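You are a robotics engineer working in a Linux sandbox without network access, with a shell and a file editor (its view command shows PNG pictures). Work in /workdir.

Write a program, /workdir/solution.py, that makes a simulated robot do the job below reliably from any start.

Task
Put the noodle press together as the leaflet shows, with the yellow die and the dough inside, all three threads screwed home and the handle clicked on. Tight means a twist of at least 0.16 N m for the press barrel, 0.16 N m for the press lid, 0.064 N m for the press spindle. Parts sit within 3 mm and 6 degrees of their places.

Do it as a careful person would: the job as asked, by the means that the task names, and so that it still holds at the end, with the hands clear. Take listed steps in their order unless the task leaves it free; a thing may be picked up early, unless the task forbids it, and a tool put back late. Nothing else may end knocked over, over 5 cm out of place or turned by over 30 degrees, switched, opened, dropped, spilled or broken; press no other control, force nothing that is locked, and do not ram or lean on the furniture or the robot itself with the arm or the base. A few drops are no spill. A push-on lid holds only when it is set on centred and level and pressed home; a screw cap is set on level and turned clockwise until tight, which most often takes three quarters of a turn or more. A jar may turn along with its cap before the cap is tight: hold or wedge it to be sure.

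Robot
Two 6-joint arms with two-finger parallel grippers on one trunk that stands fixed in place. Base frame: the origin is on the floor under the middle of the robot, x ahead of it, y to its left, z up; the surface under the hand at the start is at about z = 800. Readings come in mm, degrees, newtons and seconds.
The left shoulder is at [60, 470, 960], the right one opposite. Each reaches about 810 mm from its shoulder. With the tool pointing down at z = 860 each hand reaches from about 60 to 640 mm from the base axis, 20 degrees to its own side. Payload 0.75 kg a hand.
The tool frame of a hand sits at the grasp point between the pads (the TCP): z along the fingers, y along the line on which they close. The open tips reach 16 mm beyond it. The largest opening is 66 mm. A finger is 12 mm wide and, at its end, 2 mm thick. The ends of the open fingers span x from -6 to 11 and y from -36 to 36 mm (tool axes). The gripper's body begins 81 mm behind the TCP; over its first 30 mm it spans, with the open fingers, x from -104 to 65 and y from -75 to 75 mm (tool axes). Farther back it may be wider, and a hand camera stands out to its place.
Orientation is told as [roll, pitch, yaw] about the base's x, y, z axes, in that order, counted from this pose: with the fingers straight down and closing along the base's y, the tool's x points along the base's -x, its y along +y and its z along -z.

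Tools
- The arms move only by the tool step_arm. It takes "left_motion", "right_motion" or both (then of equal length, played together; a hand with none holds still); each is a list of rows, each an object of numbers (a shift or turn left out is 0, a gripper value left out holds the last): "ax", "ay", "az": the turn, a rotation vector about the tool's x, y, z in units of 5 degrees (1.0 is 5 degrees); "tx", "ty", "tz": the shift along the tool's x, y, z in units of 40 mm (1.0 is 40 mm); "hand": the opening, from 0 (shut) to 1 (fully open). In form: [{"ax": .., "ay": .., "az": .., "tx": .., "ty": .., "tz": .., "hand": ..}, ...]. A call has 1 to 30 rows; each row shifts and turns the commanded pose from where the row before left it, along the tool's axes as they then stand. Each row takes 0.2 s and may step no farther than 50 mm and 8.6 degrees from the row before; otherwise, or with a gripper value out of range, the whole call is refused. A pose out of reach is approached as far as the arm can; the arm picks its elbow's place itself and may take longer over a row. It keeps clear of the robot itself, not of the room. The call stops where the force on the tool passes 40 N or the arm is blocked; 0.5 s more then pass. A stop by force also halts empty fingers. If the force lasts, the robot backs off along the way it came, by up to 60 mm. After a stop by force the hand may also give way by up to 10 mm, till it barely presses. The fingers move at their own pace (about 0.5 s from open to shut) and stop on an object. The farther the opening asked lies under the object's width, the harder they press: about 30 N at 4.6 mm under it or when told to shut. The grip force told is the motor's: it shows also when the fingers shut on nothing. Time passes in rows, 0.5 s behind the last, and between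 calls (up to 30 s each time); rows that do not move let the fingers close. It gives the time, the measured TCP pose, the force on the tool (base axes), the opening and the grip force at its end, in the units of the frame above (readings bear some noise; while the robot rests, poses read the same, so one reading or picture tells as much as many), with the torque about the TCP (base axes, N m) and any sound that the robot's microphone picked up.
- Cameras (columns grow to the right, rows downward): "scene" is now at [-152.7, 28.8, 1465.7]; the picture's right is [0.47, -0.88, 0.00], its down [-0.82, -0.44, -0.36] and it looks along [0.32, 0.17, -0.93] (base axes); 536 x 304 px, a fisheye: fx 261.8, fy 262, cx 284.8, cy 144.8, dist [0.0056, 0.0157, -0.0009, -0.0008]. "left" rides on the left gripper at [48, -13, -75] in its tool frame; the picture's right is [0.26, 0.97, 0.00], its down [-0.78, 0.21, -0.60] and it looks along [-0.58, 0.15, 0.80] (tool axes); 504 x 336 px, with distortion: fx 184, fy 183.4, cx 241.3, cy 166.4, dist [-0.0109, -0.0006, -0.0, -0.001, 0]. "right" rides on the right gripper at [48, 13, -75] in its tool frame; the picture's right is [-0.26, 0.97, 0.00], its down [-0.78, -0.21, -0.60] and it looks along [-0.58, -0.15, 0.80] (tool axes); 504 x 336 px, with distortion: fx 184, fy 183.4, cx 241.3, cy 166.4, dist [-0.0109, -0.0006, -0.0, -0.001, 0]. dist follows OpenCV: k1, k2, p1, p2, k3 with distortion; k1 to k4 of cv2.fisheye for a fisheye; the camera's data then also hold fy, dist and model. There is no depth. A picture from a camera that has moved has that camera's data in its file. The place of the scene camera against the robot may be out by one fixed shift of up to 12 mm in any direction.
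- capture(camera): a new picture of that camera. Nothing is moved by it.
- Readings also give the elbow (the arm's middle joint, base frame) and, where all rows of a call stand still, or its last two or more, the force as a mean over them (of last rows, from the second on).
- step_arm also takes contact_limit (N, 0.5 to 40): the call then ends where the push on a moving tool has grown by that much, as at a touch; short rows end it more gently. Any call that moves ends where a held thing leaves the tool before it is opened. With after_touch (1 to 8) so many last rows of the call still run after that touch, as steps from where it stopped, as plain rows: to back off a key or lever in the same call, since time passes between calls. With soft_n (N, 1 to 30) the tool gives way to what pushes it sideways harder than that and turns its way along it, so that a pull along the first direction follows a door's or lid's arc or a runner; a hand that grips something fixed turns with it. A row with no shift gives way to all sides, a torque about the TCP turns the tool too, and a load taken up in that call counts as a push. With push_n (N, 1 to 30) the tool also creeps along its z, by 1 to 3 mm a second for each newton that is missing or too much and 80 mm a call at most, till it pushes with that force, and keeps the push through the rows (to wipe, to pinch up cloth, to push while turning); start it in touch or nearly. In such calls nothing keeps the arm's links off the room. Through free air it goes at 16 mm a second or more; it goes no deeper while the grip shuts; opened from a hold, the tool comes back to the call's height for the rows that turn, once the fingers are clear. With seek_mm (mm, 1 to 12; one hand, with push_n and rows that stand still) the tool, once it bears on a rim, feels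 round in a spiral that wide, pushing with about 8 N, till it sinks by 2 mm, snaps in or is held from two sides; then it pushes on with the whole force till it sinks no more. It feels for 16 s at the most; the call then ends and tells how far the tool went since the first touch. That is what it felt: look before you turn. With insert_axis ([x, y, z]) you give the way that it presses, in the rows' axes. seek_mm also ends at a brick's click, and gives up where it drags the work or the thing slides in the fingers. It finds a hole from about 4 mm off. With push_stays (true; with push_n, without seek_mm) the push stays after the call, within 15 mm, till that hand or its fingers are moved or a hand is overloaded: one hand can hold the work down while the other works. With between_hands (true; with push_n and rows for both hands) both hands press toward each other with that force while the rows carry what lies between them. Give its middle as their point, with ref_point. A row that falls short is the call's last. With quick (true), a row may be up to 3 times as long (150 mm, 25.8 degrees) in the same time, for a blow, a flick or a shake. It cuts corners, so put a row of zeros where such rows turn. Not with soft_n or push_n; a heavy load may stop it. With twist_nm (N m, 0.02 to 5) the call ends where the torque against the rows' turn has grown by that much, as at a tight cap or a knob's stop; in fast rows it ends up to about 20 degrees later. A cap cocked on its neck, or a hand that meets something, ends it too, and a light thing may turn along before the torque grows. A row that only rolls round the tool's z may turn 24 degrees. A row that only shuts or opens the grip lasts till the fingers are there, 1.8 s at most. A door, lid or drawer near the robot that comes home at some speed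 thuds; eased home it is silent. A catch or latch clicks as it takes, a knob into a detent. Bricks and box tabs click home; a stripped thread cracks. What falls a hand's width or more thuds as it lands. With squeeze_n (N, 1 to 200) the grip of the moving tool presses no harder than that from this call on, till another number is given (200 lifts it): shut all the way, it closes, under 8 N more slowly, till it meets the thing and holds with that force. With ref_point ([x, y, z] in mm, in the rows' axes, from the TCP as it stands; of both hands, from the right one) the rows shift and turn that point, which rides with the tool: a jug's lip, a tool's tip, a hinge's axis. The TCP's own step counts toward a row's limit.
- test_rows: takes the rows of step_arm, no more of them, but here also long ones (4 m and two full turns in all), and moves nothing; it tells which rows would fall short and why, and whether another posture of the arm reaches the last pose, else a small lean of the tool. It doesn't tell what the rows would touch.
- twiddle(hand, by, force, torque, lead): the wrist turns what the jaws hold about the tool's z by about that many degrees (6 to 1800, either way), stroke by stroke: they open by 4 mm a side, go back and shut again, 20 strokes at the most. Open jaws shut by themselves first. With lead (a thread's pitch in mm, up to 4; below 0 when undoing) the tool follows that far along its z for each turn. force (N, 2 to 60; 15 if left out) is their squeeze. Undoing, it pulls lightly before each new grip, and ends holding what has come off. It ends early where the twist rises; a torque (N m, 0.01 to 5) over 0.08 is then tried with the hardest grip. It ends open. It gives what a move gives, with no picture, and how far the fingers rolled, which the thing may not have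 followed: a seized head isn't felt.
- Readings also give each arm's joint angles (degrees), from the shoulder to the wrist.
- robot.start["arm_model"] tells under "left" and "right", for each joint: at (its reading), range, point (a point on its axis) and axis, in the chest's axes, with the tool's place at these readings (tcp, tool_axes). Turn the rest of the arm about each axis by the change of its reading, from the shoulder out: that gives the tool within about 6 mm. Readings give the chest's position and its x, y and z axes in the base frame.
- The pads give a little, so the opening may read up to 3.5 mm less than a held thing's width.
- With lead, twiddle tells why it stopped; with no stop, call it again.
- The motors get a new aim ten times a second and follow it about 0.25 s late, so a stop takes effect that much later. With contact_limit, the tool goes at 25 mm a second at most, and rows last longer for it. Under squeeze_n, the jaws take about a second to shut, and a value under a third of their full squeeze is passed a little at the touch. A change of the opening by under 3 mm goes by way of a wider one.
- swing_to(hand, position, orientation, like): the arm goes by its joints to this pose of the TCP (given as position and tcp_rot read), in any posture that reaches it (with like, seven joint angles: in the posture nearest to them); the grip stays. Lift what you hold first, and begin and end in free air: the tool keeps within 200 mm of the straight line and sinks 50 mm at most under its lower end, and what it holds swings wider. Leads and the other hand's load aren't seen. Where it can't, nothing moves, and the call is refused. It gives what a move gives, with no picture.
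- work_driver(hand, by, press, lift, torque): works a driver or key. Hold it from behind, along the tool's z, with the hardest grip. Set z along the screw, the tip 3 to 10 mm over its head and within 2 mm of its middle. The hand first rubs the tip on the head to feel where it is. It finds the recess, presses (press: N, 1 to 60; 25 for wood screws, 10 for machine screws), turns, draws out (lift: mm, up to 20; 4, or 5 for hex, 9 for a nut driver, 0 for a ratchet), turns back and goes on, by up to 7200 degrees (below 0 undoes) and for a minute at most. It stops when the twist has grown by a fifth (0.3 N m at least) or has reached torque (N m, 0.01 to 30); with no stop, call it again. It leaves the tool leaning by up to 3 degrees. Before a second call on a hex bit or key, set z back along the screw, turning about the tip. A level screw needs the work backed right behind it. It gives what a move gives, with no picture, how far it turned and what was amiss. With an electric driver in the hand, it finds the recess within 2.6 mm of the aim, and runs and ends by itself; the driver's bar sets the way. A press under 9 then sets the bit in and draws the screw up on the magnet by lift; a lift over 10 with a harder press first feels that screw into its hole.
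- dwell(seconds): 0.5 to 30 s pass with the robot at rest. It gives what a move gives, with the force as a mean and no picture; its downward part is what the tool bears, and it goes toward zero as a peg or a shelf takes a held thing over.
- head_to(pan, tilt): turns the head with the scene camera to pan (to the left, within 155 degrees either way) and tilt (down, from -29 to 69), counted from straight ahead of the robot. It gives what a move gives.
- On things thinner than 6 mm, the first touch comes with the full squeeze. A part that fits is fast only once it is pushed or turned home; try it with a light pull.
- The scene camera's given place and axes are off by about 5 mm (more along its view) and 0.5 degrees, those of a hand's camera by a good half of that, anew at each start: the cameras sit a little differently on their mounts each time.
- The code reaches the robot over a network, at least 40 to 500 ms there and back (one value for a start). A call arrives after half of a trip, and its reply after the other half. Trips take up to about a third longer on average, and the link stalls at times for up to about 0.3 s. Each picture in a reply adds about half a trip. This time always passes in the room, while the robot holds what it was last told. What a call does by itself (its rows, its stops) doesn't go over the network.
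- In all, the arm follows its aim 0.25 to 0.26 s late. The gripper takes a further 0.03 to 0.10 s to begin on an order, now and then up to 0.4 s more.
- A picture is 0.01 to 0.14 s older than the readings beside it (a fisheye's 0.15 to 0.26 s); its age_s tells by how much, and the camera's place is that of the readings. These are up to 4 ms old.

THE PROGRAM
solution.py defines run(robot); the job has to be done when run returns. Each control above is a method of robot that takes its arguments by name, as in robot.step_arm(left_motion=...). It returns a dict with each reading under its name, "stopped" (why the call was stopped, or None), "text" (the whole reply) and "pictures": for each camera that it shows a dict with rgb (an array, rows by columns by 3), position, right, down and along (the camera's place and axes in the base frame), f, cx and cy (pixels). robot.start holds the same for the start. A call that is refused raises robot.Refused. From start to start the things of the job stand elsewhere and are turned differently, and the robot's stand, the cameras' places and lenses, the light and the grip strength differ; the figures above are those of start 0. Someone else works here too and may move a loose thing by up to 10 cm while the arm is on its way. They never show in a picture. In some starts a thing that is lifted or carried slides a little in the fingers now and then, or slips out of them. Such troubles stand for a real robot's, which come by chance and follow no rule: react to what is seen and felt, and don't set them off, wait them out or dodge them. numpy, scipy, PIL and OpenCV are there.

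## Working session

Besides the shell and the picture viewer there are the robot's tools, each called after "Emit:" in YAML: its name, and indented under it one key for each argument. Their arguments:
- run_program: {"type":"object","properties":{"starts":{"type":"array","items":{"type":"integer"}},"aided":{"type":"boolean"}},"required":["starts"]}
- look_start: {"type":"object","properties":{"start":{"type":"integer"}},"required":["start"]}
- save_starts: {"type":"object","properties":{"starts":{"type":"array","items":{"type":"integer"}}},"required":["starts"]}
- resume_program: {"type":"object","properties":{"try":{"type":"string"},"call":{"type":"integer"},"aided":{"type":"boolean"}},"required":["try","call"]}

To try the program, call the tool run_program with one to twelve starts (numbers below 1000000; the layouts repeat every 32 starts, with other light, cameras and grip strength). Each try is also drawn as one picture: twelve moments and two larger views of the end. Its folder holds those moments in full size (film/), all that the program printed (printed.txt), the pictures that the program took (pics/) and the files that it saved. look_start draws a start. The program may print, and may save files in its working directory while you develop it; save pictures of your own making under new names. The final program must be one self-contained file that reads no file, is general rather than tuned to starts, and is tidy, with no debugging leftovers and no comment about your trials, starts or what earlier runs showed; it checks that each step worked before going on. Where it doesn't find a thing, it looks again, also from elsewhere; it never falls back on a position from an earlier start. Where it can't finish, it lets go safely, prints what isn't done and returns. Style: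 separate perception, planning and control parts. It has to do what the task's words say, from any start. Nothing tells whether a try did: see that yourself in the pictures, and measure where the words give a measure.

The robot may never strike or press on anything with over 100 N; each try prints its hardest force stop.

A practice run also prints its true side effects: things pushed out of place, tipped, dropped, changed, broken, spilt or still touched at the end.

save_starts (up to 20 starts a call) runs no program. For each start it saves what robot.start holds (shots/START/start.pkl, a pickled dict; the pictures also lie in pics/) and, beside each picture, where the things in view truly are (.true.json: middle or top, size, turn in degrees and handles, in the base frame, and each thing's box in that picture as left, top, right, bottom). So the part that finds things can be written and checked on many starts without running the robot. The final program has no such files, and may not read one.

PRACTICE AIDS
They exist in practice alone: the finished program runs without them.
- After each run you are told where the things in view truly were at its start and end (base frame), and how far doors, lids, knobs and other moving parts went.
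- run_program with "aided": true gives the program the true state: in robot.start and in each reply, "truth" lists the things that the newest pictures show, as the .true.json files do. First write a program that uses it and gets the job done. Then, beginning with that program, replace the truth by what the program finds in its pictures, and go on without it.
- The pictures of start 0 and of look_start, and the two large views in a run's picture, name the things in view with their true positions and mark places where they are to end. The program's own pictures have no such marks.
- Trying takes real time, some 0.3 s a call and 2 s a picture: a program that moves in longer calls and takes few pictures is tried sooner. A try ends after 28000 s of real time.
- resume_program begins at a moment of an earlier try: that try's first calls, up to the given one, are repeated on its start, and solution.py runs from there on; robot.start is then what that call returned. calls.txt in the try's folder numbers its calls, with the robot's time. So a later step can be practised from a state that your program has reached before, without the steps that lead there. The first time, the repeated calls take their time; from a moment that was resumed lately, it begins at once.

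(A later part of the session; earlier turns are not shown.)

View /workdir/dev/m.png

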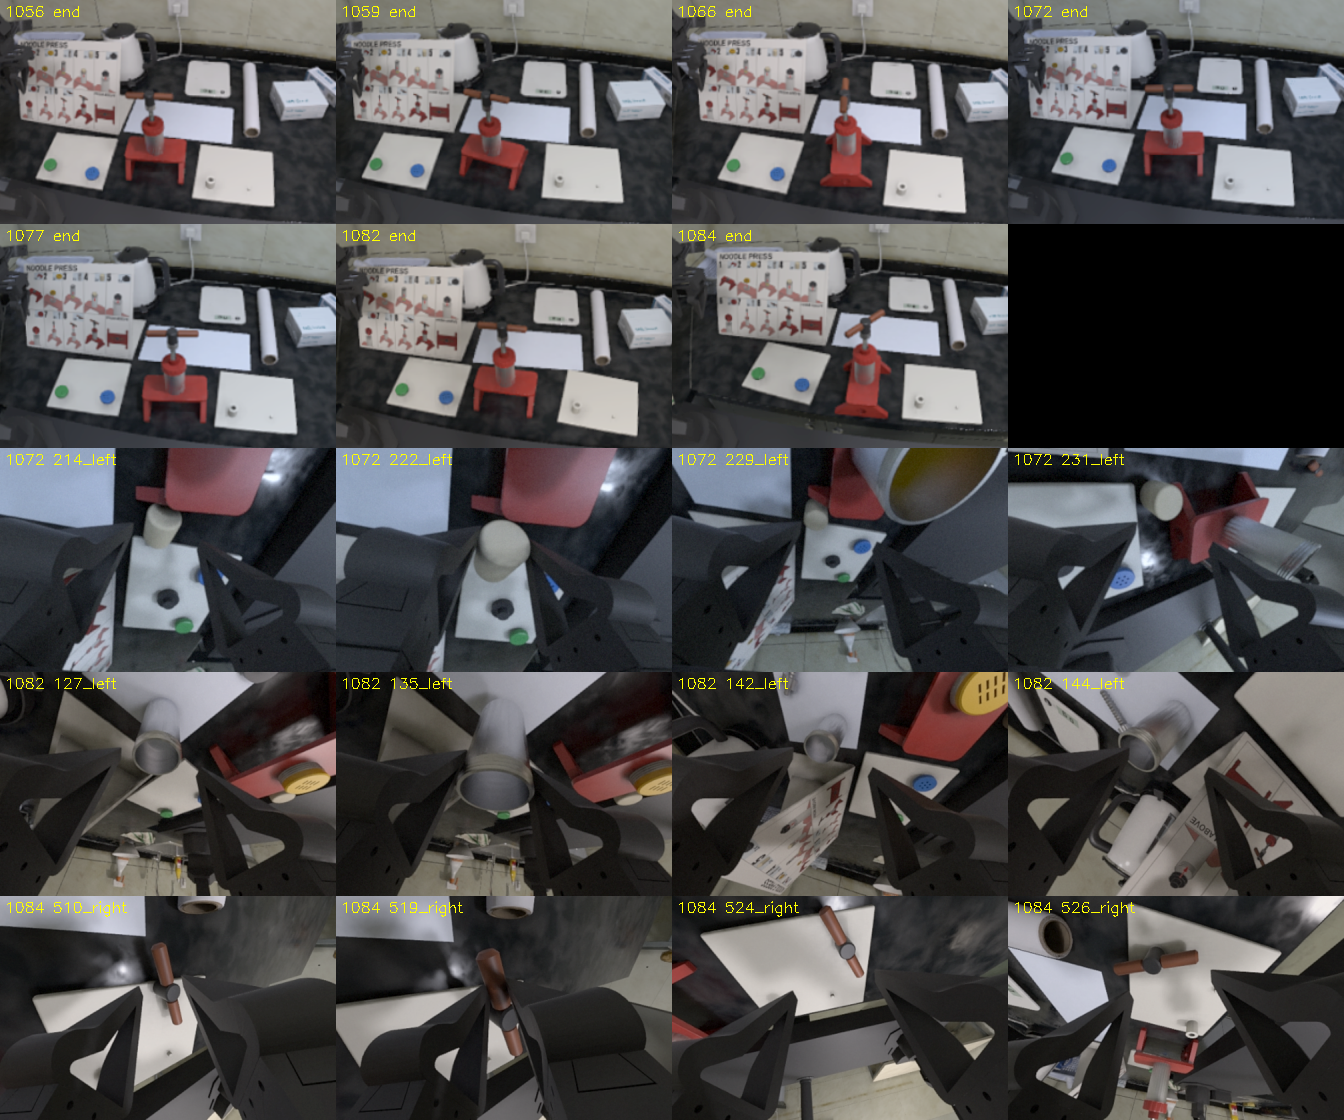

